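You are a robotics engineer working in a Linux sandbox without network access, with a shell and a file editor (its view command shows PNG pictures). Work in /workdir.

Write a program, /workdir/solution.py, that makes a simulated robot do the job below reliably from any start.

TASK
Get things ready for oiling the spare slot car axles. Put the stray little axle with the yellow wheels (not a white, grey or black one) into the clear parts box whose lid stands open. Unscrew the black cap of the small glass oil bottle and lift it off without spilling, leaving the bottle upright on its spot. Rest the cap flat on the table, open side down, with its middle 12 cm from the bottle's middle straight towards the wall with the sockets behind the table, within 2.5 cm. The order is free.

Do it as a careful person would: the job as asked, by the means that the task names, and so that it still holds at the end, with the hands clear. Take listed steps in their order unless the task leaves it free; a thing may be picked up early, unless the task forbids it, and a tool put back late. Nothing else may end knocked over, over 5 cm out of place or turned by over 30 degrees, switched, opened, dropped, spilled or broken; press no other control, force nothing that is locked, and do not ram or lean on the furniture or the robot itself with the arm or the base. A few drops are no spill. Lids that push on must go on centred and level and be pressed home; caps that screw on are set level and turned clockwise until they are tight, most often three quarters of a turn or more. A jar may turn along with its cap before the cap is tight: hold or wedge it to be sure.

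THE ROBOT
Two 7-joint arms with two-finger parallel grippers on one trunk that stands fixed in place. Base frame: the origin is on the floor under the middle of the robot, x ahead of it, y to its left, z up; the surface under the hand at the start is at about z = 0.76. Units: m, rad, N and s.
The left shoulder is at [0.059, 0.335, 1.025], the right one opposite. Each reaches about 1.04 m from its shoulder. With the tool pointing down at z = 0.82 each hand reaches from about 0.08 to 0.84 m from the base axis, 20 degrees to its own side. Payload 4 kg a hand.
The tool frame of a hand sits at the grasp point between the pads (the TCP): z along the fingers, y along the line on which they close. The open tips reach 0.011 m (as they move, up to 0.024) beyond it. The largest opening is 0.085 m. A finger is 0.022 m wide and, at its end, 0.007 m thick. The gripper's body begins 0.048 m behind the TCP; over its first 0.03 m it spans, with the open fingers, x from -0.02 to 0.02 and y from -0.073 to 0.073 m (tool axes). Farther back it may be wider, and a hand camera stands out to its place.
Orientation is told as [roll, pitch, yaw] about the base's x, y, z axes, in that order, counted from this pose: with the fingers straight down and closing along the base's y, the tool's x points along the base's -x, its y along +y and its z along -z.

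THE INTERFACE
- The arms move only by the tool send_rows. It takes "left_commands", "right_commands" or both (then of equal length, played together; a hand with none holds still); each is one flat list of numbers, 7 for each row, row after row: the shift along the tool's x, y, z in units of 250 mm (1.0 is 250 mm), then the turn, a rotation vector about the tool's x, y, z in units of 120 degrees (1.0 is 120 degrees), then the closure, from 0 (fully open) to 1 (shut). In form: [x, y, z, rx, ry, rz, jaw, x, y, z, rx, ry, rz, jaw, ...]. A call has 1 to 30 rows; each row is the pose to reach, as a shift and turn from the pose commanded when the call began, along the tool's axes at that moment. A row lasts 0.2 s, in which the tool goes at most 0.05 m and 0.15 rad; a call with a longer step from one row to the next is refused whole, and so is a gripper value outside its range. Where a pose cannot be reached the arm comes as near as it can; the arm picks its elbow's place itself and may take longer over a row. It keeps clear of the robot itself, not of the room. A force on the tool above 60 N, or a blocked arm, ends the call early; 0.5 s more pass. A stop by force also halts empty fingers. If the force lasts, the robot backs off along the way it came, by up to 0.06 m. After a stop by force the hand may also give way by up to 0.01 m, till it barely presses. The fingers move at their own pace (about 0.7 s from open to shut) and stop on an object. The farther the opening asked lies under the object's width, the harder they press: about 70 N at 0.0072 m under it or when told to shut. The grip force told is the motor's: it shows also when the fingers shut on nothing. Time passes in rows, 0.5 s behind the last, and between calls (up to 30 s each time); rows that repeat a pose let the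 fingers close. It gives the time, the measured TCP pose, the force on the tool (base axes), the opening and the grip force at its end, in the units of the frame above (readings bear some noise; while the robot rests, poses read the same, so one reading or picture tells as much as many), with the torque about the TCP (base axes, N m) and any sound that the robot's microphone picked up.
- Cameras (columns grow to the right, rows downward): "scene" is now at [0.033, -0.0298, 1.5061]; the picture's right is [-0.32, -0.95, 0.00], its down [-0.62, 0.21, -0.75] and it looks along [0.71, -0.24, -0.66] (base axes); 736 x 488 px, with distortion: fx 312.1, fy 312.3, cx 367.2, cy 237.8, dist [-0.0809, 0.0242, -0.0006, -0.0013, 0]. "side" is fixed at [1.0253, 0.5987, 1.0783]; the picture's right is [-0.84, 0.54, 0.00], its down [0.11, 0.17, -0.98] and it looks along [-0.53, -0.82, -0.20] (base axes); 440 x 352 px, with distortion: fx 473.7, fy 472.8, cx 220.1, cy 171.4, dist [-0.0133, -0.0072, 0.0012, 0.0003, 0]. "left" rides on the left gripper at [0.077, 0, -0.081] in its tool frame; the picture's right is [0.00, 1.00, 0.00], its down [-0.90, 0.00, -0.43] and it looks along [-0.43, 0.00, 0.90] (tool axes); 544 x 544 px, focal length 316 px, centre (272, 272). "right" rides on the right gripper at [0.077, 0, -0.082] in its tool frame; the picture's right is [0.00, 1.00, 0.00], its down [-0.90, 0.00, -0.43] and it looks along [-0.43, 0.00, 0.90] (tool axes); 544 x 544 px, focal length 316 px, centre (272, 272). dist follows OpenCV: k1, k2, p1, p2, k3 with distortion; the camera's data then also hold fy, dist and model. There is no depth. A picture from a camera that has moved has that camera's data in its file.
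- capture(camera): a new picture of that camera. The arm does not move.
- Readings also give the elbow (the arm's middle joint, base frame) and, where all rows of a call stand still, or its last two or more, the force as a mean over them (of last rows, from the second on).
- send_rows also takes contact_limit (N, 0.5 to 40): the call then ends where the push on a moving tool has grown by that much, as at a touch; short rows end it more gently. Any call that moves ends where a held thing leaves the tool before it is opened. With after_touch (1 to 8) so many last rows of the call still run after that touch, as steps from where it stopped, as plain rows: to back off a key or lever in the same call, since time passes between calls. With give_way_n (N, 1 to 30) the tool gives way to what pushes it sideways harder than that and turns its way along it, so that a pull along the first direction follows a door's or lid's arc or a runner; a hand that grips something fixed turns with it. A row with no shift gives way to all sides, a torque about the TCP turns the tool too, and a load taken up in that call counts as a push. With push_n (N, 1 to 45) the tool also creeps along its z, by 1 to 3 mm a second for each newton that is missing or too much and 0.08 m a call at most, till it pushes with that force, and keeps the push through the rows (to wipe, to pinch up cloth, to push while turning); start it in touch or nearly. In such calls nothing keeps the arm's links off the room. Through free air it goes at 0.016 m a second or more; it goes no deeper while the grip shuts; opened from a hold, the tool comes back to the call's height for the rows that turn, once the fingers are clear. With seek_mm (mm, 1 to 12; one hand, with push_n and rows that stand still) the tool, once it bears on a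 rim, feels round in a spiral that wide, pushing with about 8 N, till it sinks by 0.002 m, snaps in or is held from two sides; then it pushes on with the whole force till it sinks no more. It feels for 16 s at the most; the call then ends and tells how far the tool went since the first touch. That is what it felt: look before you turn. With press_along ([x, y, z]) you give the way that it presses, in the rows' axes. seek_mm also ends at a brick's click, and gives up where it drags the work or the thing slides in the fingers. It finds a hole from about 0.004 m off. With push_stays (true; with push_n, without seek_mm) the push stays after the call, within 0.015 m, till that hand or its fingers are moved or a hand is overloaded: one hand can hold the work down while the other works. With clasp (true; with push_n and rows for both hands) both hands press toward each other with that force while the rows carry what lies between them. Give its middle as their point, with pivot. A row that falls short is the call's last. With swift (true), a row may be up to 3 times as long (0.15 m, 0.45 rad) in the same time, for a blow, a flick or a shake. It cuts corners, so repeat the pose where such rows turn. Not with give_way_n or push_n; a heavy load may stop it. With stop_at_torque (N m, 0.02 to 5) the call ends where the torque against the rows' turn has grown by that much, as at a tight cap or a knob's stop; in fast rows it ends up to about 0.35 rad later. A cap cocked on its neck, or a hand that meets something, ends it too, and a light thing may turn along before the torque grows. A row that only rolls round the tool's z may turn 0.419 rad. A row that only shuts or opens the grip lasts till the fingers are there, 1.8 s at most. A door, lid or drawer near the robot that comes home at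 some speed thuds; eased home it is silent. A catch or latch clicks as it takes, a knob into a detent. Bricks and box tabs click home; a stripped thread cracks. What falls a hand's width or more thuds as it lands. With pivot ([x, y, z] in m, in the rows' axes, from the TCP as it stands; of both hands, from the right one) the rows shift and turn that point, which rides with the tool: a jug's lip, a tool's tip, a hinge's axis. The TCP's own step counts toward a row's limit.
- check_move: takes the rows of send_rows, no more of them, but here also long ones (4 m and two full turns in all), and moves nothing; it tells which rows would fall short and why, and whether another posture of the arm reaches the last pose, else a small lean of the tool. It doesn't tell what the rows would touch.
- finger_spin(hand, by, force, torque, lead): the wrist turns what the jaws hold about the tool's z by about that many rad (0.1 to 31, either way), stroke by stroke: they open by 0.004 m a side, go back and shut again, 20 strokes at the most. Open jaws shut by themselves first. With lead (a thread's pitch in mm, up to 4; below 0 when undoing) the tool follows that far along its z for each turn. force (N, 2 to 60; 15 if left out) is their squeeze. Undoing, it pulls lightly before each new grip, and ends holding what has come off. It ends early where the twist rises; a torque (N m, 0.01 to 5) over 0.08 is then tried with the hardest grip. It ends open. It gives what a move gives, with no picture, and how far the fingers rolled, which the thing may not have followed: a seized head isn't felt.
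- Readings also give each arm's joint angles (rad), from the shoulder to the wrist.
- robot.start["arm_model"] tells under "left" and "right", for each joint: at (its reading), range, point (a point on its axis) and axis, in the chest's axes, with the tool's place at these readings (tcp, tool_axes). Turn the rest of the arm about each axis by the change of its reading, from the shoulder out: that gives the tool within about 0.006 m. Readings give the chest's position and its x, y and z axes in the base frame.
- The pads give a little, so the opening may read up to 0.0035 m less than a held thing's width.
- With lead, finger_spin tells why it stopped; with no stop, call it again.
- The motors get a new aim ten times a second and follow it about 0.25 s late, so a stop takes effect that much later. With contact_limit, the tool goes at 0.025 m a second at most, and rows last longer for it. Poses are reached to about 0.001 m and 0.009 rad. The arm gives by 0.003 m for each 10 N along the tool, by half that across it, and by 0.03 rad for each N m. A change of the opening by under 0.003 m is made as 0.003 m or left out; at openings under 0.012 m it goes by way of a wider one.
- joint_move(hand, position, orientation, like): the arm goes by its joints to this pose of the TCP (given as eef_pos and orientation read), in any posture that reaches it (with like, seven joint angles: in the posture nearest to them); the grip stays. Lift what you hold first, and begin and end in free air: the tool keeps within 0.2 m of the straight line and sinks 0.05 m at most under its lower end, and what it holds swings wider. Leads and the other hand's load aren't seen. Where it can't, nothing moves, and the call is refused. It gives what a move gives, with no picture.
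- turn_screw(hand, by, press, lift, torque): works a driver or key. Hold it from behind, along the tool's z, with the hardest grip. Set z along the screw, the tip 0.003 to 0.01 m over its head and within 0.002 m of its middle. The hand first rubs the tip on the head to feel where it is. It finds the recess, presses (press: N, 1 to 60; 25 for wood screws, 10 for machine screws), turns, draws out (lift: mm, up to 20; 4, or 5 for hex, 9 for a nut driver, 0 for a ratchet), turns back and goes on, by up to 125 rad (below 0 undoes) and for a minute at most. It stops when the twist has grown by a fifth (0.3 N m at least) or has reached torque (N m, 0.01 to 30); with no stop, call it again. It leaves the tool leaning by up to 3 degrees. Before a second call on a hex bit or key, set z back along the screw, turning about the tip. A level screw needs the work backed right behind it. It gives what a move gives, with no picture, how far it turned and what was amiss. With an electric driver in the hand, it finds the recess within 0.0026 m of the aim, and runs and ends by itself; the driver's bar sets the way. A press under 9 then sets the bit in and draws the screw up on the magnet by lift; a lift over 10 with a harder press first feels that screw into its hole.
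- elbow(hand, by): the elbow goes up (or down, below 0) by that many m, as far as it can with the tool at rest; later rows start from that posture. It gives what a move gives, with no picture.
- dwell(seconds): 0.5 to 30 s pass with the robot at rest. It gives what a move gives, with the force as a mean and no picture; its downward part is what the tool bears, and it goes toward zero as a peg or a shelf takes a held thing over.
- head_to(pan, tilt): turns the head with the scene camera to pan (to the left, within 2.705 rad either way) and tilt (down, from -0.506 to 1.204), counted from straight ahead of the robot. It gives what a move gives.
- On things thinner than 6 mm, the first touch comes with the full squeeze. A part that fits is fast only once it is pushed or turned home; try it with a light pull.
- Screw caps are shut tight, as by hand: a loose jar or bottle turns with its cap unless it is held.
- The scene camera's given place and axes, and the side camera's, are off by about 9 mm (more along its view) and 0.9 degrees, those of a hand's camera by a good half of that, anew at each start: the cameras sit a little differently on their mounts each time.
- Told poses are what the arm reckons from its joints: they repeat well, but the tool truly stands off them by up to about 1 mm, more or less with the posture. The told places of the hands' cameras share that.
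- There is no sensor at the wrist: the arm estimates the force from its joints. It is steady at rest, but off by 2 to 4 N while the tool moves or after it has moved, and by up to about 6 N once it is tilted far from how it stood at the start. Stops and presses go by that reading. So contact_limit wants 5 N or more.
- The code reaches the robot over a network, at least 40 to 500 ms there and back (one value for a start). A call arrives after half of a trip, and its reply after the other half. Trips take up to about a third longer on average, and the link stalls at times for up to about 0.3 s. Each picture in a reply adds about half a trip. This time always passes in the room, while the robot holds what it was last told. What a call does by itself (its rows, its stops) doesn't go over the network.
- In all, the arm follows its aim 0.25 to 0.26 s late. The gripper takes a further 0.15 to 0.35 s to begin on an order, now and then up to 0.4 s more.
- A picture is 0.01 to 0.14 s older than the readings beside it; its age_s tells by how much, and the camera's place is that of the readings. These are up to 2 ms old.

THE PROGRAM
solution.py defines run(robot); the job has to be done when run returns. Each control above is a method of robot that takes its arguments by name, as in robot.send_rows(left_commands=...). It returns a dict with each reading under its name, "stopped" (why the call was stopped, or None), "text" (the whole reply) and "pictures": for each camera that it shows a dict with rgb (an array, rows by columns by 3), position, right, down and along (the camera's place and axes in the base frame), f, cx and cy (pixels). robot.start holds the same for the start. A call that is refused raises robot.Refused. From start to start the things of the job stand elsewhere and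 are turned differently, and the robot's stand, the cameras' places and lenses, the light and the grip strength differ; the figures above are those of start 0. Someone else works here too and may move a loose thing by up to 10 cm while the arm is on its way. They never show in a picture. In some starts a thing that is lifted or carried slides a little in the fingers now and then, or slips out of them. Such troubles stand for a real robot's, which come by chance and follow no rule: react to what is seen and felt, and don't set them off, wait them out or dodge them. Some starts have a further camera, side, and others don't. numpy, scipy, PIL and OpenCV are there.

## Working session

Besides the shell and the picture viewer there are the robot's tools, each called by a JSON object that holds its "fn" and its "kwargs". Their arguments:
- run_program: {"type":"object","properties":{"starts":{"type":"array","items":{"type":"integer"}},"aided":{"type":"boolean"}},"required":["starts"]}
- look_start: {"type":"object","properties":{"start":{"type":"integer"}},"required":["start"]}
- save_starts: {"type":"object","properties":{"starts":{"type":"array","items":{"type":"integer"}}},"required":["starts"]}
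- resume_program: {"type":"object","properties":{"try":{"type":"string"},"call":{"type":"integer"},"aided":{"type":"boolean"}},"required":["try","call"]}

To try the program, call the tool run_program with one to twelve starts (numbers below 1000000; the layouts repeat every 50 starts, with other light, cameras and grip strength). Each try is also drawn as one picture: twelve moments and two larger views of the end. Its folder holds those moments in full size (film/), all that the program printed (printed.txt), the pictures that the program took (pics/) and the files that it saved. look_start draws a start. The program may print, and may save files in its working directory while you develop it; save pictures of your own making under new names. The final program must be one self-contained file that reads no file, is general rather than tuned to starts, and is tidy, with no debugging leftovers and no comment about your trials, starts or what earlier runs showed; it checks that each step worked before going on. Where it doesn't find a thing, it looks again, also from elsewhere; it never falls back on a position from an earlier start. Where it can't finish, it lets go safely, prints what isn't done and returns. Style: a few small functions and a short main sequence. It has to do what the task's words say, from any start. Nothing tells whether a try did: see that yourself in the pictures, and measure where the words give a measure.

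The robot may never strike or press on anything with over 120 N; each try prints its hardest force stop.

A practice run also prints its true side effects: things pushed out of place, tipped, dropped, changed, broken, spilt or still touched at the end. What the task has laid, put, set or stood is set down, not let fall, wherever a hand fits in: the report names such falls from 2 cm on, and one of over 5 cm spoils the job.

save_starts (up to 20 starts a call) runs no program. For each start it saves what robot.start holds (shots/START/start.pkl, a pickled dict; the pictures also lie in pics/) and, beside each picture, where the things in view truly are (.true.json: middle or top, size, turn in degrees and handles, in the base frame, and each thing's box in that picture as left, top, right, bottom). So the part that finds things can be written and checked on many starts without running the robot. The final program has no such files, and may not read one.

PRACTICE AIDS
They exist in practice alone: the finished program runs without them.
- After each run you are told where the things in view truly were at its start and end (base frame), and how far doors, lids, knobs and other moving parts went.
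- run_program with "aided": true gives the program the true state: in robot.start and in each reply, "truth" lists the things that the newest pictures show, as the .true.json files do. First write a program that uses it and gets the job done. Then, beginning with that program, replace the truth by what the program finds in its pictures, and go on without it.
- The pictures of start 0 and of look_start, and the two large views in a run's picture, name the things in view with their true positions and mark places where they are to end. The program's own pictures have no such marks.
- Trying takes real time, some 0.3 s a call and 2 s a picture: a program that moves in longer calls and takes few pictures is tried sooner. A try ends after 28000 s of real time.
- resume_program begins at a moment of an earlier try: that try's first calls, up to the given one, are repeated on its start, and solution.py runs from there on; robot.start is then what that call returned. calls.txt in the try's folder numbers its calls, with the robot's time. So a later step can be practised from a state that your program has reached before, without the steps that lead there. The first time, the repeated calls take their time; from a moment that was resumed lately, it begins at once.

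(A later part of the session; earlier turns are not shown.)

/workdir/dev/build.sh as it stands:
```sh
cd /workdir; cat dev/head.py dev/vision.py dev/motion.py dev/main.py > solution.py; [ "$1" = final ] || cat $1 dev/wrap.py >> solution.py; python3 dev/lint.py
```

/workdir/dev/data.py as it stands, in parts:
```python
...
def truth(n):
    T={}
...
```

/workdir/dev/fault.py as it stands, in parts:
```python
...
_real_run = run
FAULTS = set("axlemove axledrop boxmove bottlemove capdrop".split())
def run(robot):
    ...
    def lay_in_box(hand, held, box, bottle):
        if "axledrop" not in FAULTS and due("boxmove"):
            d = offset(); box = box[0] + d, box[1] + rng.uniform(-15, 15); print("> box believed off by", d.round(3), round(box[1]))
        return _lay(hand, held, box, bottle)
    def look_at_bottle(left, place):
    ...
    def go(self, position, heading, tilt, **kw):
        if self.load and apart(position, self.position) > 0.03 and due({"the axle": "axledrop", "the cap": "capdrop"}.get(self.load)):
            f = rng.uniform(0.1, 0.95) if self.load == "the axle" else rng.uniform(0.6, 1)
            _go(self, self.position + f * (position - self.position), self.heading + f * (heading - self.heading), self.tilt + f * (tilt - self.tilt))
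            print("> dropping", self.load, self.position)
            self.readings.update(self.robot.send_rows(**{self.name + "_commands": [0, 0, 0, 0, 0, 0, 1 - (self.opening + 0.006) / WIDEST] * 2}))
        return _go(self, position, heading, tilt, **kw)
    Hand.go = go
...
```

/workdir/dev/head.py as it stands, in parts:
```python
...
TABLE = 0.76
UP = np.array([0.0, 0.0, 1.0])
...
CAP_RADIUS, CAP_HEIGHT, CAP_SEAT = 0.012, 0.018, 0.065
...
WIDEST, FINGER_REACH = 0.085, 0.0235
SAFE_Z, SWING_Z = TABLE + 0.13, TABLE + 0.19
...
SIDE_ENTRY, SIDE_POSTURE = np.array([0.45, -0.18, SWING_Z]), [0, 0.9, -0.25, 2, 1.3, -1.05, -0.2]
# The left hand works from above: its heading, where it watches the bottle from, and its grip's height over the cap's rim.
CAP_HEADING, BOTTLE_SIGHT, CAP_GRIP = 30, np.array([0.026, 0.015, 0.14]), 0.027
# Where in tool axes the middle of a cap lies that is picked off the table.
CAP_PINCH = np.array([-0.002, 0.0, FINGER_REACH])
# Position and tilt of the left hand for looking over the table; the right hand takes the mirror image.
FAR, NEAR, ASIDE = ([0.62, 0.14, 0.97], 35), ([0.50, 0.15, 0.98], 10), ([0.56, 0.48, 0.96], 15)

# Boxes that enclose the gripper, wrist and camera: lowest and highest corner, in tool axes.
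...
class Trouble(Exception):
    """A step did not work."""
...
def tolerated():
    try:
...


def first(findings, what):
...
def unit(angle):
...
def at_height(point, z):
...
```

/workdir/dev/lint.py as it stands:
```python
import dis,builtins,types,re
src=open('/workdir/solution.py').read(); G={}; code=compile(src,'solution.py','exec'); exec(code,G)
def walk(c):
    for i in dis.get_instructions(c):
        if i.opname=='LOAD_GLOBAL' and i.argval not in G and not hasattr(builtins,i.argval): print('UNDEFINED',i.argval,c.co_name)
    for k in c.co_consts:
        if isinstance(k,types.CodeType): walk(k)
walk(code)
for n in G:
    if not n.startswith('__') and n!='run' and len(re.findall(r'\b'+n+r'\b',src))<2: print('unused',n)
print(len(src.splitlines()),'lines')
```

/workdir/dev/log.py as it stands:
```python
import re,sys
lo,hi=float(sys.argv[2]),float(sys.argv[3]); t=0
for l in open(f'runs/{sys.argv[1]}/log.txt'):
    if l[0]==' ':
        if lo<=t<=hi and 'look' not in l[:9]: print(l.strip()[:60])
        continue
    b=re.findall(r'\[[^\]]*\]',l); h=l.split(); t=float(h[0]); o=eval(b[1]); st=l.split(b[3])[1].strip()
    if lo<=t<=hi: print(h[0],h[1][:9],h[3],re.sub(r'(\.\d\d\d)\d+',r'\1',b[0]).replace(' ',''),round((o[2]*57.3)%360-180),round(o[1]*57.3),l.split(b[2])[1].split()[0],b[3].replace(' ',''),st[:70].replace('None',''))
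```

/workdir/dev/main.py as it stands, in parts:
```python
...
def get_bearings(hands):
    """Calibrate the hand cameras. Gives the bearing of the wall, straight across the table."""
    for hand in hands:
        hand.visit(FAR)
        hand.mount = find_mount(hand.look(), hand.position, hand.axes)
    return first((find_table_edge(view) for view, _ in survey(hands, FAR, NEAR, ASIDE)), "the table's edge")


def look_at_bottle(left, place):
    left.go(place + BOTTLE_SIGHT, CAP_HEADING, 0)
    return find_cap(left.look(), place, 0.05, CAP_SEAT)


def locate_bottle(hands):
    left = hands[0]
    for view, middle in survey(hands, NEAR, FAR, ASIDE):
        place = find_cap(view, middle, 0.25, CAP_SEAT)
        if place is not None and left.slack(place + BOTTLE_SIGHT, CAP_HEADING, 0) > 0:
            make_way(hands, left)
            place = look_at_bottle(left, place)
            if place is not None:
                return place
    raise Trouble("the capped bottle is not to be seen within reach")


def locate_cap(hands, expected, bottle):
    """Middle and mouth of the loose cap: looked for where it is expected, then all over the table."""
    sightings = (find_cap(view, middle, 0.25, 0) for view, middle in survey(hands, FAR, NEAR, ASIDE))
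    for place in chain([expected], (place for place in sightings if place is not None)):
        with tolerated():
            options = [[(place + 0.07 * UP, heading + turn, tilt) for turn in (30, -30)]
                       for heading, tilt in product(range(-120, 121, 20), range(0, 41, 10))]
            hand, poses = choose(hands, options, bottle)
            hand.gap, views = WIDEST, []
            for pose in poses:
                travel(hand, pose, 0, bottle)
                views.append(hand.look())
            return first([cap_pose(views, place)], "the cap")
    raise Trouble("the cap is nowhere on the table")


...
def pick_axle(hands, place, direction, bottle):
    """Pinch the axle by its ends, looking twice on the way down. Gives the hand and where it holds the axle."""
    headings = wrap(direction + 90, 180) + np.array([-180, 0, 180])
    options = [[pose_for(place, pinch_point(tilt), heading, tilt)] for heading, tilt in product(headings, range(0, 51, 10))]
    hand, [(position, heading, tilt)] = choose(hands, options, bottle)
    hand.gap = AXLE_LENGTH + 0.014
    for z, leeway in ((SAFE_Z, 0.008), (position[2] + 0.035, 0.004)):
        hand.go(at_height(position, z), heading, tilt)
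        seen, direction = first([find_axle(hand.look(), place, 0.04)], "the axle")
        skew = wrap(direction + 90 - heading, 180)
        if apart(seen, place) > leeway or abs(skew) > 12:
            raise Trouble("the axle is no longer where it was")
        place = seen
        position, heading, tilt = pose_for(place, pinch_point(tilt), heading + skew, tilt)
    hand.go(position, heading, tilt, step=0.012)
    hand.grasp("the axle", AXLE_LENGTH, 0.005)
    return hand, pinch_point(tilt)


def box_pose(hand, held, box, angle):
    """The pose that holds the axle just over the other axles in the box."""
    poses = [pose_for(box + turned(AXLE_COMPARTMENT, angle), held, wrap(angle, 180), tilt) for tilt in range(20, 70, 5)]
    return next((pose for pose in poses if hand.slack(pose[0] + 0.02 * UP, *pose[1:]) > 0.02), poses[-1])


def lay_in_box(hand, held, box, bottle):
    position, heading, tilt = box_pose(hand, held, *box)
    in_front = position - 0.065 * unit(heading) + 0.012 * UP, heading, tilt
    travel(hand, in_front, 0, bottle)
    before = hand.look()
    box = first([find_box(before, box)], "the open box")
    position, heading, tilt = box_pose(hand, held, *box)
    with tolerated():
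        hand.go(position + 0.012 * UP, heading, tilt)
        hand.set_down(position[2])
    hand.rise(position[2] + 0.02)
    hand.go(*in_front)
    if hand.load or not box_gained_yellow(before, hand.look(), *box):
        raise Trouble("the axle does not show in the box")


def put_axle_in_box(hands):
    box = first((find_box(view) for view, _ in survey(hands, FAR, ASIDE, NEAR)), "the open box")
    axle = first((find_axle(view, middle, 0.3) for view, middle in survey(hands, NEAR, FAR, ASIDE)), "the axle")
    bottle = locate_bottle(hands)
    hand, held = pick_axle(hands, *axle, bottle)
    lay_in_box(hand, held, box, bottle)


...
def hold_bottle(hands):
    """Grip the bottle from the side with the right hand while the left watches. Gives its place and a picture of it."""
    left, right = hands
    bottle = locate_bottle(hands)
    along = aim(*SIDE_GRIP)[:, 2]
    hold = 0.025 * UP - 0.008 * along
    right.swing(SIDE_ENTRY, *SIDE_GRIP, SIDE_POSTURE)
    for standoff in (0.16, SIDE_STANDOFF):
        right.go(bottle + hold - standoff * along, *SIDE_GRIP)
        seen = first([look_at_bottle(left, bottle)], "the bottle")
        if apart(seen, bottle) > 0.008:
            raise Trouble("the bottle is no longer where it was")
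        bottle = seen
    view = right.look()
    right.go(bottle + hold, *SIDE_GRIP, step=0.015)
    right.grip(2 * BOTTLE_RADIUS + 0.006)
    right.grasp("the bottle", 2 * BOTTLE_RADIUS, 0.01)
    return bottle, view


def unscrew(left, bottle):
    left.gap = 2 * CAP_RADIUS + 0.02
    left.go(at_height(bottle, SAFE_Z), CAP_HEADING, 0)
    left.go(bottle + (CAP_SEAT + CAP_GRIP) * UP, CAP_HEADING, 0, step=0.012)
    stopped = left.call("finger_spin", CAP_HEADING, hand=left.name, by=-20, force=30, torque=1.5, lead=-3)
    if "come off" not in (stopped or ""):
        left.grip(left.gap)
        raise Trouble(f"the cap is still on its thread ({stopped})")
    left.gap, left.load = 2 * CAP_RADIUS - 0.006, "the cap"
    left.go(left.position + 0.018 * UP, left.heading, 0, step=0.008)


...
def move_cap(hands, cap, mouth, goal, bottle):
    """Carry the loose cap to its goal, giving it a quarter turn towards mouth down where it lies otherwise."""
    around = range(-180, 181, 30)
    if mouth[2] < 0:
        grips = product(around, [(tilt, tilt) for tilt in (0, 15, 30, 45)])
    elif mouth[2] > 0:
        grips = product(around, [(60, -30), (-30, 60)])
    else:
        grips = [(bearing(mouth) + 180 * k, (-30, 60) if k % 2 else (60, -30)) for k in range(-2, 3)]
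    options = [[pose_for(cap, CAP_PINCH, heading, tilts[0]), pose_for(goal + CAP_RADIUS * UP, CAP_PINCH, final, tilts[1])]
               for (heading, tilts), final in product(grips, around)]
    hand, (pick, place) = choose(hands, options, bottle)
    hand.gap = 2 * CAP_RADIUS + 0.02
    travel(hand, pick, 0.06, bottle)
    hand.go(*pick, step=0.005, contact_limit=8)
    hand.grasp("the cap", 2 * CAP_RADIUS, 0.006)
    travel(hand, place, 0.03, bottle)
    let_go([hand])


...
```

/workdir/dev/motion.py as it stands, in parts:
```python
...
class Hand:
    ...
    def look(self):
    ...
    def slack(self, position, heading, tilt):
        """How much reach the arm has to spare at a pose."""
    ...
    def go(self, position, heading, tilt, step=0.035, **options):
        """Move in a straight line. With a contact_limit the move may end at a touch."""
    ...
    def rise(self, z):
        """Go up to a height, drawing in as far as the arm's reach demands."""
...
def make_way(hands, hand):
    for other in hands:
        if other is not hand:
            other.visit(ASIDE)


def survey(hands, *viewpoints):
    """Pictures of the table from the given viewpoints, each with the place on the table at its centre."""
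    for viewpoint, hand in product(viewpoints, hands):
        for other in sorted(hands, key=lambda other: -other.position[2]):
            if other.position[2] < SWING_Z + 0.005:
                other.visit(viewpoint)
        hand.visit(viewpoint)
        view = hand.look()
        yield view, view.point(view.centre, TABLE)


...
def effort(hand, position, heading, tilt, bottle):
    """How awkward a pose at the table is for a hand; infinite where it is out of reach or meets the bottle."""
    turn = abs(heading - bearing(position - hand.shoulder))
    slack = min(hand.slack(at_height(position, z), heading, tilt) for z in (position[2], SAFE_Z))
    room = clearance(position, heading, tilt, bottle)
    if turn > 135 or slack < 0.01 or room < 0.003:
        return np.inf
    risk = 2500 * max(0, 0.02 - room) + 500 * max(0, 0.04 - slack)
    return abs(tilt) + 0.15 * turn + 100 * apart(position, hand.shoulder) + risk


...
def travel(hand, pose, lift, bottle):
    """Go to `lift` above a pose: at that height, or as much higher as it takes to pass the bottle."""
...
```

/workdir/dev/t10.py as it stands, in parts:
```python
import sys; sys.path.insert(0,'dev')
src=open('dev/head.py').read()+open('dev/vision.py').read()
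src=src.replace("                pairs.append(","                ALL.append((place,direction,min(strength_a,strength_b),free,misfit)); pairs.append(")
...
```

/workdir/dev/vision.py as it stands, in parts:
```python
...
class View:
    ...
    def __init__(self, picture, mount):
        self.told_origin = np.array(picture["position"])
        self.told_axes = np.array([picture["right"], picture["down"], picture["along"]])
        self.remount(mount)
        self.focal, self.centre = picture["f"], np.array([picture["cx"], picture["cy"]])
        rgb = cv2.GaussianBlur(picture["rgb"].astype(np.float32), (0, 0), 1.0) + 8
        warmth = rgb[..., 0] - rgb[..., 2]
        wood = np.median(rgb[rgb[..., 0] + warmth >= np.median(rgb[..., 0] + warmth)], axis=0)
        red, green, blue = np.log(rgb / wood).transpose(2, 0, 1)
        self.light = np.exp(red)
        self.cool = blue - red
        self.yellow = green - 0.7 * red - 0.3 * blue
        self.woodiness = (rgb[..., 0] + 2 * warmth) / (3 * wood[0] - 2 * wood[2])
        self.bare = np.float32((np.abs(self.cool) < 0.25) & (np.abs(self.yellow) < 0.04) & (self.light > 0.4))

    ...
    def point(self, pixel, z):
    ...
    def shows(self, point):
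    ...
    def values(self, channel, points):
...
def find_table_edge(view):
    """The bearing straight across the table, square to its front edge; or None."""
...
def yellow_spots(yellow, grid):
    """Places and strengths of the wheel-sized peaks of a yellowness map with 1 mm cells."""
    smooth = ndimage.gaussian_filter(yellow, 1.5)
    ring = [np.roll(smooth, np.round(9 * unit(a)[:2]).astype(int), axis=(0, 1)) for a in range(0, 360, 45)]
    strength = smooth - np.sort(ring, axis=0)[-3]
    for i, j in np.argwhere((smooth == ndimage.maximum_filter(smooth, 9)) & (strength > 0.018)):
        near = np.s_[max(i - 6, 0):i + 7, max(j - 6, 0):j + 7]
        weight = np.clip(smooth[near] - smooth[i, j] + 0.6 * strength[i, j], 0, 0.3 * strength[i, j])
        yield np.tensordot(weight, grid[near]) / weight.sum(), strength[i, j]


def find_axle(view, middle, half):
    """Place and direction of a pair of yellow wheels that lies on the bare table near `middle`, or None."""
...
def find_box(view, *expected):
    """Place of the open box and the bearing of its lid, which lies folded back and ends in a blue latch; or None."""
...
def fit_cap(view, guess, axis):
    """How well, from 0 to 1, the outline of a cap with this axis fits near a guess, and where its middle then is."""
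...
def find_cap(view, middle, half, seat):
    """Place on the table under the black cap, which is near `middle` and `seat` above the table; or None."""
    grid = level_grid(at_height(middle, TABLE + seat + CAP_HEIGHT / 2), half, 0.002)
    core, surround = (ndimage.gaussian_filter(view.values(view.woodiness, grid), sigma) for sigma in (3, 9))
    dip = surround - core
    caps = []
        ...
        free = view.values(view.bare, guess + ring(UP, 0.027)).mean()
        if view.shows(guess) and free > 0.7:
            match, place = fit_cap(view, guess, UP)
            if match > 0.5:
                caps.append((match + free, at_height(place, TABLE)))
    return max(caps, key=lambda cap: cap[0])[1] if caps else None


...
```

View /workdir/dev/m.png

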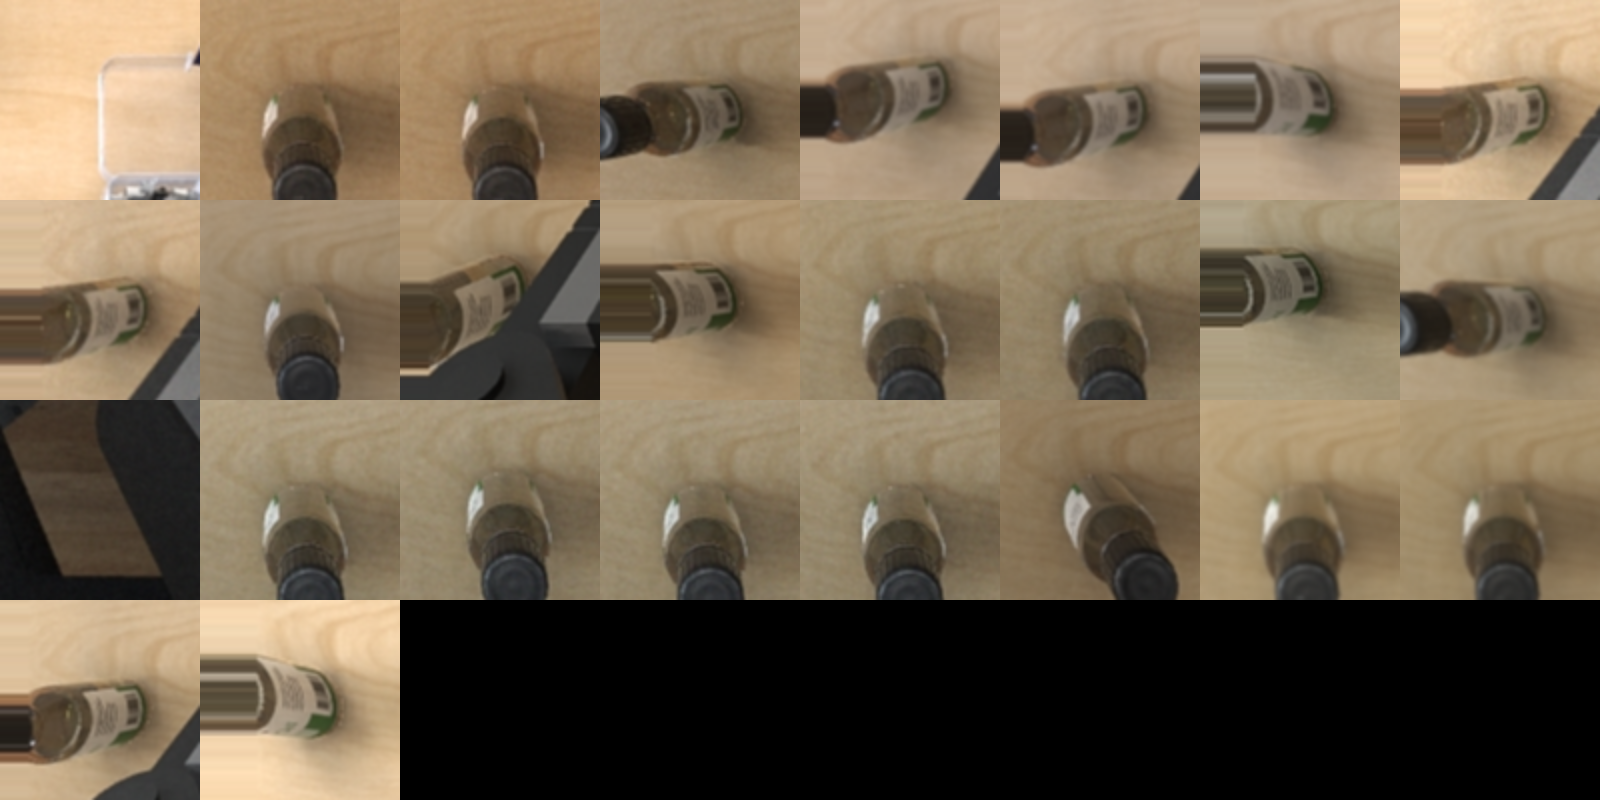

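```bash
cd /workdir && python3 - <<'E'
def sub(f,a,b):
    s=open(f).read(); assert s.count(a)==1,(f,a,s.count(a)); open(f,'w').write(s.replace(a,b))
sub('dev/head.py','''# The left hand works from above: its heading, where it watches the bottle from, and its grip's height over the cap's rim.
CAP_HEADING, BOTTLE_SIGHT, CAP_GRIP = 30, np.array([0.026, 0.015, 0.14]), 0.027
''','''# The left hand watches the bottle from this far off it, with this heading.
BOTTLE_SIGHT, SIGHT_HEADING = np.array([-0.005, 0.03, 0.14]), 100
# It takes the cap from above: its heading, its opening on the way and its height over the cap's rim.
CAP_HEADING, CAP_GAP, CAP_GRIP = 30, 0.044, 0.027
''')
sub('dev/head.py','''FAR, NEAR, ASIDE = ([0.62, 0.14, 0.97], 35), ([0.50, 0.15, 0.98], 10), ([0.56, 0.48, 0.96], 15)
''','''NEAR, FAR = ([0.50, 0.15, 0.98], 10), ([0.62, 0.14, 0.97], 35)
FRONT, ASIDE = ([0.36, 0.15, 0.98], 15), ([0.56, 0.48, 0.96], 15)
''')
sub('dev/vision.py','(strength > 0.018)','(strength > 0.026)')
sub('dev/vision.py','''        if view.shows(guess) and free > 0.7:
            match, place = fit_cap(view, guess, UP)
            if match > 0.5:
''','''        if view.shows(guess) and free > 0.65 and view.values(view.cool, guess[None]) < 0.7:
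            match, place = fit_cap(view, guess, UP)
            if match > 0.59:
''')
sub('dev/vision.py','''        rgb = cv2.GaussianBlur(picture''','''        self.middle = self.point(self.centre, TABLE)
        rgb = cv2.GaussianBlur(picture''')
sub('dev/motion.py','''        if other is not hand:
''','''        if other is not hand or other.sideways:
''')
sub('dev/motion.py','''def survey(hands, *viewpoints):
    """Pictures of the table from the given viewpoints, each with the place on the table at its centre."""
''','''def sightings(hands, find, viewpoints=(NEAR, FAR, FRONT, ASIDE)):
    """Whatever `find` makes out in pictures of the table from one viewpoint after the other."""
''')
sub('dev/motion.py','''        view = hand.look()
        yield view, view.point(view.centre, TABLE)
''','''        found = find(hand.look())
        if found is not None:
            yield found
''')
sub('dev/main.py','''first((find_table_edge(view) for view, _ in survey(hands, FAR, NEAR, ASIDE)), "the table's edge")''','''first(sightings(hands, find_table_edge, (FAR, NEAR, ASIDE)), "the table's edge")''')
sub('dev/main.py','''    left.go(place + BOTTLE_SIGHT, CAP_HEADING, 0)
    return find_cap(left.look(), place, 0.05, CAP_SEAT)
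''','''    left.go(place + BOTTLE_SIGHT, SIGHT_HEADING, 0)
    return first([find_cap(left.look(), place, 0.05, CAP_SEAT)], "the bottle")
''')
sub('dev/main.py','''    left = hands[0]
    for view, middle in survey(hands, NEAR, FAR, ASIDE):
        place = find_cap(view, middle, 0.25, CAP_SEAT)
        if place is not None and left.slack(place + BOTTLE_SIGHT, CAP_HEADING, 0) > 0:
            make_way(hands, left)
            place = look_at_bottle(left, place)
            if place is not None:
                return place
    raise Trouble("the capped bottle is not to be seen within reach")
''','''    left = hands[0]
    for place in sightings(hands, lambda view: find_cap(view, view.middle, 0.25, CAP_SEAT)):
        if left.slack(place + BOTTLE_SIGHT, SIGHT_HEADING, 0) > 0:
            with tolerated():
                make_way(hands, left)
                return look_at_bottle(left, place)
    raise Trouble("the capped bottle is nowhere within reach")
''')
sub('dev/main.py','''    sightings = (find_cap(view, middle, 0.25, 0) for view, middle in survey(hands, FAR, NEAR, ASIDE))
    for place in chain([expected], (place for place in sightings if place is not None)):
''','''    for place in chain([expected], sightings(hands, lambda view: find_cap(view, view.middle, 0.25, 0))):
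''')
sub('dev/main.py','place + 0.07 * UP, heading + turn','place + 0.075 * UP, heading + turn')
sub('dev/main.py','hand.gap, views = WIDEST, []','hand.gap, views = CAP_GAP, []')
sub('dev/main.py','''    left.gap = 2 * CAP_RADIUS + 0.02
''','''    left.gap = CAP_GAP
''')
sub('dev/main.py','''    hand.gap = 2 * CAP_RADIUS + 0.02
''','''    hand.gap = CAP_GAP
''')
sub('dev/main.py','''    hand.go(position, heading, tilt, step=0.012)
''','''    hand.go(position, heading, tilt, step=0.005, contact_limit=10)
''')
sub('dev/main.py','''    box = first((find_box(view) for view, _ in survey(hands, FAR, ASIDE, NEAR)), "the open box")
    axle = first((find_axle(view, middle, 0.3) for view, middle in survey(hands, NEAR, FAR, ASIDE)), "the axle")
    bottle = locate_bottle(hands)
    hand, held = pick_axle(hands, *axle, bottle)
    lay_in_box(hand, held, box, bottle)
''','''    box = first(sightings(hands, find_box, (FAR, ASIDE, NEAR)), "the open box")
    hand, held = fetch_axle(hands, locate_bottle(hands))
    lay_in_box(hand, held, box)
''')
sub('dev/main.py','''def box_pose(''','''def fetch_axle(hands, bottle):
    for place, direction in sightings(hands, lambda view: find_axle(view, view.middle, 0.3)):
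        with tolerated():
            return pick_axle(hands, place, direction, bottle)
    raise Trouble("the axle is nowhere to be picked up")


def box_pose(''')
sub('dev/main.py','''def lay_in_box(hand, held, box, bottle):
    position, heading, tilt = box_pose(hand, held, *box)
    in_front = position - 0.065 * unit(heading) + 0.012 * UP, heading, tilt
    travel(hand, in_front, 0, bottle)
''','''def lay_in_box(hand, held, box):
    position, heading, tilt = box_pose(hand, held, *box)
    in_front = position - 0.065 * unit(heading) + 0.012 * UP, heading, tilt
    hand.rise(SAFE_Z)
    hand.go(at_height(in_front[0], SAFE_Z), heading, tilt)
    hand.go(*in_front)
''')
E
sed -n '/^def lay_in_box/,/^def put_axle/p' dev/main.py
```

```text
def lay_in_box(hand, held, box):
    position, heading, tilt = box_pose(hand, held, *box)
    in_front = position - 0.065 * unit(heading) + 0.012 * UP, heading, tilt
    hand.rise(SAFE_Z)
    hand.go(at_height(in_front[0], SAFE_Z), heading, tilt)
    hand.go(*in_front)
    before = hand.look()
    box = first([find_box(before, box)], "the open box")
    position, heading, tilt = box_pose(hand, held, *box)
    with tolerated():
        hand.go(position + 0.012 * UP, heading, tilt)
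        hand.set_down(position[2])
    hand.rise(position[2] + 0.02)
    hand.go(*in_front)
    if hand.load or not box_gained_yellow(before, hand.look(), *box):
        raise Trouble("the axle does not show in the box")


def put_axle_in_box(hands):
```

```bash
cd /workdir && python3 - <<'E'
def sub(f,a,b):
    s=open(f).read(); assert s.count(a)==1,(f,a,s.count(a)); open(f,'w').write(s.replace(a,b))
sub('dev/main.py','first([look_at_bottle(left, bottle)], "the bottle")','look_at_bottle(left, bottle)')
s=open('dev/fault.py').read()
a=s.index('            f = rng.uniform(0.1'); b=s.index('        return _go(self, position, heading, tilt, **kw)')
s=s[:a]+'''            if self.load == "the axle":
                _call = self.call
                def call(control, heading, **a):
                    rows = np.reshape(a[self.name + "_commands"], (-1, 7)); k = rng.integers(0, max(1, len(rows) - 4))
                    rows[k:, 6] = 1 - 0.04 / WIDEST; del self.call; print("> dropping the axle in row", k, "of", len(rows))
                    return _call(control, heading, **{self.name + "_commands": rows.ravel().tolist()})
                self.call = call
            else:
                f = rng.uniform(0.8, 1.4)
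                _go(self, self.position + f * (position - self.position), rng.uniform(-90, 0), rng.uniform(40, 65))
                print("> dropping", self.load, self.position, round(self.heading), round(self.tilt))
                self.readings.update(self.robot.send_rows(**{self.name + "_commands": [0, 0, 0, 0, 0, 0, 1 - (self.opening + 0.006) / WIDEST] * 2}))
'''+s[b:]
open('dev/fault.py','w').write(s)
E
sh dev/build.sh dev/fault.py
```

```text
unused time
828 lines
```

{"fn": "run_program", "kwargs": {"starts": [23,25,27,29], "aided": true}}

```text
start 23: the program crashed; ended at 55 s after 26 calls; force stops 0; side effects: front axle is still touched; picture: runs/020_start23/film.png
truly, at the start (base frame, m): front axle middle [0.589, 0.074, 0.764], turned 59.0 degrees; parts box middle [0.779, -0.003, 0.77], turned -90.0 degrees; axle oil bottle middle [0.49, 0.08, 0.8], turned -90.0 degrees; lid middle [0.49, 0.08, 0.834], turned -90.0 degrees; work table front strip top [0.525, 0.0, 0.76], turned -90.0 degrees; throttle plunger middle [0.772, 0.27, 0.81], slid to -0.0 (shut 0.0, open 0.013); speed controller middle [0.78, 0.27, 0.779], turned -90.0 degrees; motor magnet middle [0.756, -0.033, 0.765], turned -143.0 degrees; motor magnet middle [0.754, -0.023, 0.765], turned -106.0 degrees; slot car middle [0.73, 0.505, 0.778], turned 90.0 degrees; motor armature middle [0.766, -0.045, 0.774], turned -152.0 degrees; motor armature middle [0.76, -0.047, 0.765], turned -165.0 degrees; motor magnet middle [0.766, -0.03, 0.772], turned -96.0 degrees; motor armature middle [0.764, -0.055, 0.765], turned 165.0 degrees; slot car tyre middle [0.758, 0.005, 0.771], turned -75.0 degrees; slot car tyre middle [0.759, -0.006, 0.767], turned -83.0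 degrees
truly, at the end (base frame, m): front axle middle [0.589, 0.074, 0.764], turned 59.0 degrees; parts box middle [0.779, -0.003, 0.77], turned -90.0 degrees; axle oil bottle middle [0.49, 0.08, 0.8], turned -90.0 degrees; lid middle [0.49, 0.08, 0.834], turned -90.0 degrees; work table front strip top [0.525, 0.0, 0.76], turned -90.0 degrees; slot car tyre middle [0.758, 0.005, 0.771], turned -75.0 degrees; motor end bell middle [0.767, 0.031, 0.773], turned -87.0 degrees; motor bulkhead middle [0.766, 0.02, 0.766], turned -6.0 degrees; slot car tyre middle [0.769, 0.005, 0.772], turned -91.0 degrees; slot car tyre middle [0.765, -0.006, 0.772], turned -46.0 degrees; slot car tyre middle [0.776, 0.005, 0.772], turned -90.0 degrees; slot car tyre middle [0.773, -0.006, 0.767], turned -98.0 degrees; front axle middle [0.786, 0.03, 0.776], turned -83.0 degrees; rear axle middle [0.792, 0.041, 0.773], turned -103.0 degrees; motor magnet middle [0.77, -0.031, 0.772], turned 84.0 degrees; motor armature middle [0.76, -0.047, 0.765], turned -165.0 degrees
truly, parts that move: throttle plunger slides from 0 (shut) to 13 (open) mm: -0 at the start, -0 to -0 on the way, -0 at the end
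> axle believed off by [ 0.081 -0.006  0.   ]
Trouble: the axle is not to be seen
Traceback (most recent call last):
  File "solution.py", line 827, in run
    try: _run(Spy(robot))
         ~~~~^^^^^^^^^^^^
  File "solution.py", line 792, in run
    _real_run(robot)
    ~~~~~~~~~^^^^^^^
  File "solution.py", line 739, in run
    attempt(put_axle_in_box, hands)
    ~~~~~~~^^^^^^^^^^^^^^^^^^^^^^^^
  File "solution.py", line 727, in attempt
    return step(hands, *arguments)
  File "solution.py", line 619, in put_axle_in_box
    lay_in_box(hand, held, box)
    ~~~~~~~~~~^^^^^^^^^^^^^^^^^
TypeError: lay_in_box() missing 1 required positional argument: 'bottle'

start 25: the program crashed; ended at 71 s after 37 calls; force stops 0; side effects: front axle is still touched; picture: runs/020_start25/film.png
truly, at the start (base frame, m): front axle middle [0.605, -0.292, 0.764], turned 132.0 degrees; parts box middle [0.879, -0.053, 0.77], turned -90.0 degrees; axle oil bottle middle [0.59, 0.03, 0.8], turned -90.0 degrees; lid middle [0.59, 0.03, 0.834], turned -90.0 degrees; work table front strip top [0.625, -0.05, 0.76], turned -90.0 degrees
truly, at the end (base frame, m): front axle middle [0.606, -0.292, 0.764], turned 132.0 degrees; parts box middle [0.879, -0.053, 0.77], turned -90.0 degrees; axle oil bottle middle [0.59, 0.03, 0.8], turned -90.0 degrees; lid middle [0.59, 0.03, 0.834], turned -90.0 degrees; work table front strip top [0.625, -0.05, 0.76], turned -90.0 degrees; split tyre middle [0.855, -0.285, 0.767], turned -90.0 degrees; parts tray middle [0.875, -0.32, 0.767], turned -90.0 degrees; rear wheelset middle [0.888, -0.355, 0.769], turned -115.0 degrees; motor armature middle [0.866, -0.095, 0.774], turned -152.0 degrees; slot car middle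 [0.83, 0.455, 0.778], turned 90.0 degrees; brush holder middle [0.888, -0.105, 0.769], turned -90.0 degrees; parts brush middle [0.83, -0.56, 0.768], turned -82.0 degrees; slot car tyre middle [0.865, -0.056, 0.772], turned -46.0 degrees; slot car tyre middle [0.858, -0.045, 0.771], turned -75.0 degrees; slot car tyre middle [0.869, -0.045, 0.772], turned -91.0 degrees; slot car chassis middle [0.886, -0.065, 0.771], turned -90.0 degrees
truly, parts that move: throttle plunger slides from 0 (shut) to 13 (open) mm: -0 at the start, -0 to -0 on the way, -0 at the end; gauss meter button slides from 0 (shut) to 3 (open) mm: -0 at the start, -0 to -0 on the way, -0 at the end; armature tester button slides from 0 (shut) to 3 (open) mm: -0 at the start, -0 to -0 on the way, -0 at the end
> axle believed off by [ 0.085 -0.043  0.   ]
Trouble: the axle is not to be seen
Trouble: neither hand can get there
Traceback (most recent call last):
  File "solution.py", line 827, in run
    try: _run(Spy(robot))
         ~~~~^^^^^^^^^^^^
  File "solution.py", line 792, in run
    _real_run(robot)
    ~~~~~~~~~^^^^^^^
  File "solution.py", line 739, in run
    attempt(put_axle_in_box, hands)
    ~~~~~~~^^^^^^^^^^^^^^^^^^^^^^^^
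  File "solution.py", line 727, in attempt
    return step(hands, *arguments)
  File "solution.py", line 619, in put_axle_in_box
    lay_in_box(hand, held, box)
    ~~~~~~~~~~^^^^^^^^^^^^^^^^^
TypeError: lay_in_box() missing 1 required positional argument: 'bottle'

start 27: the program crashed; ended at 73 s after 34 calls; force stops 0; side effects: front axle is still touched; picture: runs/020_start27/film.png
truly, at the start (base frame, m): front axle middle [0.547, -0.329, 0.764], turned 125.0 degrees; parts box middle [0.779, -0.003, 0.77], turned -90.0 degrees; axle oil bottle middle [0.49, 0.08, 0.8], turned -90.0 degrees; lid middle [0.49, 0.08, 0.834], turned -90.0 degrees; work table front strip top [0.525, 0.0, 0.76], turned -90.0 degrees; throttle plunger middle [0.772, 0.27, 0.81], slid to -0.0 (shut 0.0, open 0.013); box divider middle [0.764, 0.037, 0.771], turned -90.0 degrees; speed controller middle [0.78, 0.27, 0.779], turned -90.0 degrees; motor end bell middle [0.767, 0.031, 0.773], turned -87.0 degrees; motor bulkhead middle [0.766, 0.031, 0.765], turned -3.0 degrees; slot car tyre middle [0.758, 0.005, 0.771], turned -75.0 degrees; motor bulkhead middle [0.766, 0.02, 0.766], turned -6.0 degrees; box divider middle [0.766, 0.012, 0.771], turned -90.0 degrees; front axle middle [0.786, 0.03, 0.776], turned -83.0 degrees; rear axle middle [0.792, 0.041, 0.773], turned -103.0 degrees; slot car tyre middle [0.759, -0.006, 0.767], turned -83.0 degrees
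truly, at the end (base frame, m): front axle middle [0.547, -0.328, 0.764], turned 125.0 degrees; parts box middle [0.779, -0.003, 0.77], turned -90.0 degrees; axle oil bottle middle [0.49, 0.08, 0.8], turned -90.0 degrees; lid middle [0.49, 0.08, 0.834], turned -90.0 degrees; work table front strip top [0.525, 0.0, 0.76], turned -90.0 degrees; scorched armature middle [0.749, -0.268, 0.768], turned -98.0 degrees; split tyre middle [0.755, -0.235, 0.767], turned -90.0 degrees; parts tray middle [0.775, -0.27, 0.767], turned -90.0 degrees; rear wheelset middle [0.788, -0.305, 0.769], turned -115.0 degrees; parts brush middle [0.73, -0.51, 0.768], turned -82.0 degrees; slot car middle [0.73, 0.505, 0.778], turned 90.0 degrees; motor armature middle [0.796, -0.262, 0.768], turned -70.0 degrees; chipped motor magnet middle [0.793, -0.225, 0.768], turned -90.0 degrees; slot car middle [0.775, 0.495, 0.778], turned 90.0 degrees; pliers middle [0.792, -0.5, 0.768], turned -96.0 degrees; pit board middle [0.775, 0.5, 0.764], turned -90.0 degrees
truly, parts that move: throttle plunger slides from 0 (shut) to 13 (open) mm: -0 at the start, -0 to -0 on the way, -0 at the end
> axle believed off by [ 0.054 -0.074  0.   ]
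Trouble: the axle is not to be seen
Traceback (most recent call last):
  File "solution.py", line 827, in run
    try: _run(Spy(robot))
         ~~~~^^^^^^^^^^^^
  File "solution.py", line 792, in run
    _real_run(robot)
    ~~~~~~~~~^^^^^^^
  File "solution.py", line 739, in run
    attempt(put_axle_in_box, hands)
    ~~~~~~~^^^^^^^^^^^^^^^^^^^^^^^^
  File "solution.py", line 727, in attempt
    return step(hands, *arguments)
  File "solution.py", line 619, in put_axle_in_box
    lay_in_box(hand, held, box)
    ~~~~~~~~~~^^^^^^^^^^^^^^^^^
TypeError: lay_in_box() missing 1 required positional argument: 'bottle'

start 29: the program crashed; ended at 61 s after 30 calls; force stops 0; side effects: front axle is still touched; picture: runs/020_start29/film.png
truly, at the start (base frame, m): front axle middle [0.62, -0.226, 0.764], turned -59.0 degrees; parts box middle [0.879, -0.003, 0.77], turned -90.0 degrees; axle oil bottle middle [0.59, 0.08, 0.8], turned -90.0 degrees; lid middle [0.59, 0.08, 0.834], turned -90.0 degrees; work table front strip top [0.625, 0.0, 0.76], turned -90.0 degrees; scorched armature middle [0.849, -0.268, 0.768], turned -98.0 degrees; split tyre middle [0.855, -0.235, 0.767], turned -90.0 degrees
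truly, at the end (base frame, m): front axle middle [0.62, -0.225, 0.764], turned -60.0 degrees; parts box middle [0.879, -0.003, 0.77], turned -90.0 degrees; axle oil bottle middle [0.59, 0.08, 0.8], turned -90.0 degrees; lid middle [0.59, 0.08, 0.834], turned -90.0 degrees; work table front strip top [0.625, 0.0, 0.76], turned -90.0 degrees; scorched armature middle [0.849, -0.268, 0.768], turned -98.0 degrees; split tyre middle [0.855, -0.235, 0.767], turned -90.0 degrees; parts tray middle [0.875, -0.27, 0.767], turned -90.0 degrees; chipped motor magnet middle [0.893, -0.225, 0.768], turned -90.0 degrees; motor armature middle [0.896, -0.262, 0.768], turned -70.0 degrees; rear wheelset middle [0.888, -0.305, 0.769], turned -115.0 degrees; motor armature middle [0.864, -0.055, 0.765], turned 165.0 degrees; motor armature middle [0.86, -0.047, 0.765], turned -165.0 degrees; motor magnet middle [0.856, -0.033, 0.765], turned -143.0 degrees; motor armature middle [0.866, -0.045, 0.774], turned -152.0 degrees; box divider middle [0.864, -0.037, 0.771], turned -90.0 degrees
truly, parts that move: throttle plunger slides from 0 (shut) to 13 (open) mm: -0 at the start, -0 to -0 on the way, -0 at the end
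> axle believed off by [-0.037  0.017  0.   ]
Trouble: the axle is no longer where it was
Traceback (most recent call last):
  File "solution.py", line 827, in run
    try: _run(Spy(robot))
         ~~~~^^^^^^^^^^^^
  File "solution.py", line 792, in run
    _real_run(robot)
    ~~~~~~~~~^^^^^^^
  File "solution.py", line 739, in run
    attempt(put_axle_in_box, hands)
    ~~~~~~~^^^^^^^^^^^^^^^^^^^^^^^^
  File "solution.py", line 727, in attempt
    return step(hands, *arguments)
  File "solution.py", line 619, in put_axle_in_box
    lay_in_box(hand, held, box)
    ~~~~~~~~~~^^^^^^^^^^^^^^^^^
TypeError: lay_in_box() missing 1 required positional argument: 'bottle'
```

```bash
cd /workdir && sed -i 's/lay_in_box(hand, held, box, bottle)/lay_in_box(hand, held, box)/; s/_lay(hand, held, box, bottle)/_lay(hand, held, box)/' dev/fault.py && sh dev/build.sh dev/fault.py; python3 dev/t10.py 'runs/020_start25' | head -5
```

```text
unused time
828 lines
020_start25 1 [0.01 0.01] [ 0.035  0.806  2.204  0.535  0.496 -0.034  1.943]
0Traceback (most recent call last):
  File "/workdir/dev/t10.py", line 20, in <module>
    print(len(TR)); print(np.percentile(TR,[0,2,10,50,90,98,100],axis=0).round(3))
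                          ~~~~~~~~~~~~~^^^^^^^^^^^^^^^^^^^^^^^^^^^^^^^^^
    return _quantile_unchecked(
        a, q, axis, out, overwrite_input, method, keepdims, weights)
    return _ureduce(a,
                    func=_quantile_ureduce_func,
    ...<5 lines>...
                    overwrite_input=overwrite_input,
                    method=method)
    r = func(a, **kwargs)
    result = _quantile(arr,
                       quantiles=q,
    ...<2 lines>...
                       out=out,
                       weights=wgt)
    slices_having_nans = np.isnan(arr[-1, ...])
                                  ~~~^^^^^^^^^
IndexError: index -1 is out of bounds for axis 0 with size 0
```

{"fn": "run_program", "kwargs": {"starts": [23], "aided": true}}

```text
start 23: the program ran to its end; ended at 470 s after 236 calls; force stops 0; side effects: axle oil was pushed out of place; axle oil/cap was dropped, not set down; picture: runs/021_start23/film.png
truly, at the start (base frame, m): front axle middle [0.589, 0.074, 0.764], turned 59.0 degrees; parts box middle [0.779, -0.003, 0.77], turned -90.0 degrees; axle oil bottle middle [0.49, 0.08, 0.8], turned -90.0 degrees; lid middle [0.49, 0.08, 0.834], turned -90.0 degrees; work table front strip top [0.525, 0.0, 0.76], turned -90.0 degrees; throttle plunger middle [0.772, 0.27, 0.81], slid to -0.0 (shut 0.0, open 0.013); speed controller middle [0.78, 0.27, 0.779], turned -90.0 degrees; motor magnet middle [0.756, -0.033, 0.765], turned -143.0 degrees; motor magnet middle [0.754, -0.023, 0.765], turned -106.0 degrees; slot car middle [0.73, 0.505, 0.778], turned 90.0 degrees; motor armature middle [0.766, -0.045, 0.774], turned -152.0 degrees; motor armature middle [0.76, -0.047, 0.765], turned -165.0 degrees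; motor magnet middle [0.766, -0.03, 0.772], turned -96.0 degrees; motor armature middle [0.764, -0.055, 0.765], turned 165.0 degrees; slot car tyre middle [0.758, 0.005, 0.771], turned -75.0 degrees; slot car tyre middle [0.759, -0.006, 0.767], turned -83.0 degrees
truly, at the end (base frame, m): front axle middle [0.794, 0.034, 0.777], turned 85.0 degrees; parts box middle [0.779, -0.003, 0.77], turned -90.0 degrees; axle oil bottle middle [0.434, 0.122, 0.8], turned -91.0 degrees; lid middle [0.459, 0.181, 0.769], turned 71.0 degrees; work table front strip top [0.525, 0.0, 0.76], turned -90.0 degrees; slot car middle [0.73, 0.505, 0.778], turned 90.0 degrees; parts brush middle [0.73, -0.51, 0.768], turned -82.0 degrees; slot car middle [0.775, 0.495, 0.778], turned 90.0 degrees; pit board middle [0.775, 0.5, 0.764], turned -90.0 degrees; pliers middle [0.792, -0.5, 0.768], turned -96.0 degrees; slot car middle [0.82, 0.508, 0.777], turned 90.0 degrees; throttle plunger middle [0.772, 0.27, 0.81], slid to -0.0 (shut 0.0, open 0.013); sponge middle [0.75, -0.69, 0.776]; scorched armature middle [0.749, -0.268, 0.768], turned -98.0 degrees; rear wheelset middle [0.788, -0.305, 0.769], turned -115.0 degrees; speed controller middle [0.78, 0.27, 0.779], turned -90.0 degrees
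truly, parts that move: throttle plunger slides from 0 (shut) to 13 (open) mm: -0 at the start, -0 to -0 on the way, -0 at the end
> axle believed off by [ 0.081 -0.006  0.   ]
Trouble: the axle is not to be seen
> dropping the axle in row 2 of 7
Trouble: the axle is not in the left hand
> box believed off by [-0.058  0.056  0.   ] 2
Trouble: the open box is not to be seen
> bottle moved to [0.434 0.121 0.76 ]
Trouble: the bottle is no longer where it was
> dropping the cap [0.5095 0.1225 0.8782] -44 55
Trouble: the cap is not in the left hand
Trouble: the cap is not to be seen
Trouble: the left hand did not arrive (out of reach)
Trouble: the cap is not to be seen
Trouble: the left hand did not arrive (out of reach)
Trouble: the cap is not to be seen
Trouble: the left hand did not arrive (out of reach)
Trouble: the cap is not to be seen
Trouble: the left hand did not arrive (out of reach)
Trouble: the cap is not to be seen
Trouble: the left hand did not arrive (out of reach)
Trouble: the cap is not to be seen
Trouble: the left hand did not arrive (out of reach)
Trouble: the cap could not be put right
Done: axle in the box
Done: bottle open and upright on its spot
Not done: cap at rest behind the bottle
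```

```bash
cd /workdir && python3 dev/log.py 021_start23 225 300 | cut -c1-100 | tail -42; grep -n "front axle" runs/021_start23/log.txt | head -8|cut -c1-70; python3 -c "
import pickle;s=pickle.load(open('shots/0/start.pkl','rb'));print(s['arm_model']['left']['range'])"
```

```text
244.0 unscrew l [0.434,0.122,0.860] -170 0 0.0236 [1.2,0.8,1.2,1.9,-0.8,1.1,-3.0] it has come off it
lid [0.434, 0.122, 0.843] -111.0 [0.024, 0.024, 0.018]
245.4 unscrew l [0.434,0.122,0.878] -170 0 0.0236 [1.3,0.8,1.3,1.9,-0.9,1.2,-3.0] 
lid [0.434, 0.122, 0.86] -111.0 [0.024, 0.024, 0.018]
249.9 lower_cap l [0.473,0.121,0.878] 69 28 0.0236 [1.3,0.8,0.9,1.6,-0.2,1.0,-1.6] 
lid [0.475, 0.129, 0.863] 132.0 [0.024, 0.024, 0.018]
254.1 lower_cap l [0.509,0.122,0.878] -44 55 0.0236 [0.8,0.8,1.0,2.5,1.0,-1.4,-0.6] 
lid [0.519, 0.112, 0.868] 26.0 [0.024, 0.024, 0.018]
255.6 lower_cap l [0.509,0.122,0.878] -44 54 0.0291 [0.8,0.8,1.0,2.5,1.0,-1.4,-0.6] 
lid [0.459, 0.181, 0.769] 71.0 [0.024, 0.024, 0.018]
259.8 lower_cap l [0.505,0.121,0.878] 20 0 0.0184 [1.2,1.1,1.5,1.6,2.1,-1.5,-3.1] 
260.8 rise l [0.506,0.121,0.890] 20 0 0.0184 [1.2,1.1,1.5,1.6,2.1,-1.5,-3.1] 
262.0 set_down r [0.432,0.114,0.787] 75 74 0.0308 [0.3,1.2,-0.3,2.1,0.8,-1.2,0.3] stopped in row 3 (
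263.4 grip r [0.432,0.114,0.787] 75 74 0.0404 [0.3,1.2,-0.3,2.1,0.8,-1.2,0.3] 
265.2 grip r [0.432,0.114,0.787] 75 74 0.0853 [0.3,1.2,-0.3,2.1,0.8,-1.2,0.3] 
267.1 release r [0.415,0.049,0.807] 75 74 0.0853 [0.2,1.2,-0.2,2.3,0.9,-1.3,0.4] 
268.8 rise r [0.414,0.049,0.89] 75 74 0.0853 [0.1,0.9,-0.2,2.4,0.9,-1.2,0.2] 
271.0 visit r [0.449,-0.180,0.949] 75 74 0.0853 [-0.4,0.7,-0.0,2.2,1.8,-1.3,-0.2] 
278.7 swing r [0.560,-0.479,0.959] 0 15 0.0853 [-0.4,0.4,-0.1,1.7,-0.0,0.8,0.3] 
280.5 travel l [0.554,0.121,0.834] -10 0 0.0444 [1.0,1.1,1.3,1.5,2.0,-1.4,-2.6] 
283.4 travel l [0.553,0.121,0.835] -70 0 0.0444 [1.0,1.0,1.2,1.5,2.2,-1.3,-1.6] 
285.2 rise l [0.553,0.122,0.889] -70 0 0.0444 [1.0,1.0,1.2,1.4,2.2,-1.4,-1.6] 
287.0 rise l [0.553,0.122,0.950] -70 0 0.0848 [1.0,0.9,1.3,1.3,2.3,-1.5,-1.7] 
297.2 swing l [0.500,0.15,0.980] 0 10 0.0848 [0.3,0.4,-0.2,1.7,0.2,1.0,-0.6] 
28:       front axle [0.589, 0.075, 0.87] 59.0 [0.032, 0.008, 0.008]
30:       front axle [0.675, 0.052, 0.764] 74.0 [0.032, 0.008, 0.008]
49:       front axle [0.675, 0.052, 0.87] 74.0 [0.032, 0.008, 0.008]
51:       front axle [0.672, 0.089, 0.87] 92.0 [0.032, 0.008, 0.008]
53:       front axle [0.672, 0.089, 0.8] 92.0 [0.032, 0.008, 0.008]
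56:       front axle [0.672, 0.088, 0.765] 92.0 [0.032, 0.008, 0.008]
75:       front axle [0.671, 0.088, 0.87] 92.0 [0.032, 0.008, 0.008]
77:       front axle [0.732, 0.033, 0.87] 91.0 [0.032, 0.008, 0.008]
[[-3.05433, 3.05433], [-2.19911, 2.19911], [-3.05433, 3.05433], [0.03491, 2.53073], [-3.05433, 3.05433], [-2.04204, 2.04204], [-3.05433, 3.05433]]
```

```bash
cd /workdir && python3 dev/log.py 021_start23 297 332 | cut -c1-100 | tail -42
```

```text
297.2 swing l [0.500,0.15,0.980] 0 10 0.0848 [0.3,0.4,-0.2,1.7,0.2,1.0,-0.6] 
300.9 travel l [0.457,0.182,0.834] 90 0 0.044 [0.4,0.6,0.1,1.9,-0.1,0.7,-1.8] 
303.8 travel l [0.458,0.182,0.834] 30 0 0.044 [0.2,0.6,-0.2,1.9,0.1,0.7,-1.0] 
305.5 rise l [0.459,0.182,0.863] 30 0 0.044 [0.2,0.5,-0.2,1.8,0.1,0.8,-1.0] 
311.1 travel l [0.453,0.192,0.862] -32 41 0.044 [-0.7,1.1,-1.5,2.5,2.1,1.0,-1.6] 
311.9 travel l [0.454,0.192,0.862] -33 42 0.044 [-0.7,1.1,-1.5,2.5,2.2,1.0,-1.5] 
313.0 rise l [0.454,0.192,0.889] -33 42 0.044 [-0.8,1.1,-1.6,2.5,2.0,1.0,-1.5] 
315.2 travel l [0.553,0.121,0.854] -10 0 0.044 [-0.2,1.1,-1.3,1.4,1.1,1.4,-1.0] 
316.2 travel l [0.554,0.122,0.834] -10 0 0.044 [-0.2,1.2,-1.3,1.4,1.1,1.4,-1.0] 
319.1 travel l [0.554,0.121,0.835] -70 0 0.044 [-0.2,1.2,-1.4,1.4,1.2,1.5,0.0] 
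321.0 rise l [0.554,0.121,0.890] -70 0 0.044 [-0.2,1.2,-1.5,1.4,1.2,1.6,0.0] 
322.7 rise l [0.553,0.121,0.949] -70 0 0.0853 [-0.2,1.1,-1.5,1.3,1.1,1.7,0.1] 
326.8 swing l [0.499,0.150,0.980] 0 10 0.0853 [0.3,0.4,-0.2,1.7,0.2,1.0,-0.6] 
330.5 travel l [0.458,0.182,0.834] 90 0 0.044 [0.4,0.6,0.1,1.9,-0.1,0.7,-1.8] 
```

```bash
cd /workdir && python3 - <<'E'
def sub(f,a,b):
    s=open(f).read(); assert s.count(a)==1,(f,a,s.count(a)); open(f,'w').write(s.replace(a,b))
sub('dev/motion.py','''    if turn > 135 or slack < 0.01 or room < 0.003:
        return np.inf
    risk = 2500 * max(0, 0.02 - room) + 500 * max(0, 0.04 - slack)
''','''    if turn > 135 or not 0.01 < slack < 0.39 or room < 0.003:
        return np.inf
    risk = 2500 * max(0, 0.02 - room) + 500 * max(0, 0.04 - slack) + 200 * max(0, slack - 0.25)
''')
sub('dev/fault.py','"axlemove axledrop boxmove bottlemove capdrop"','"axledrop bottlemove capdrop"')
E
sh dev/build.sh dev/fault.py
```

```text
unused time
828 lines
```

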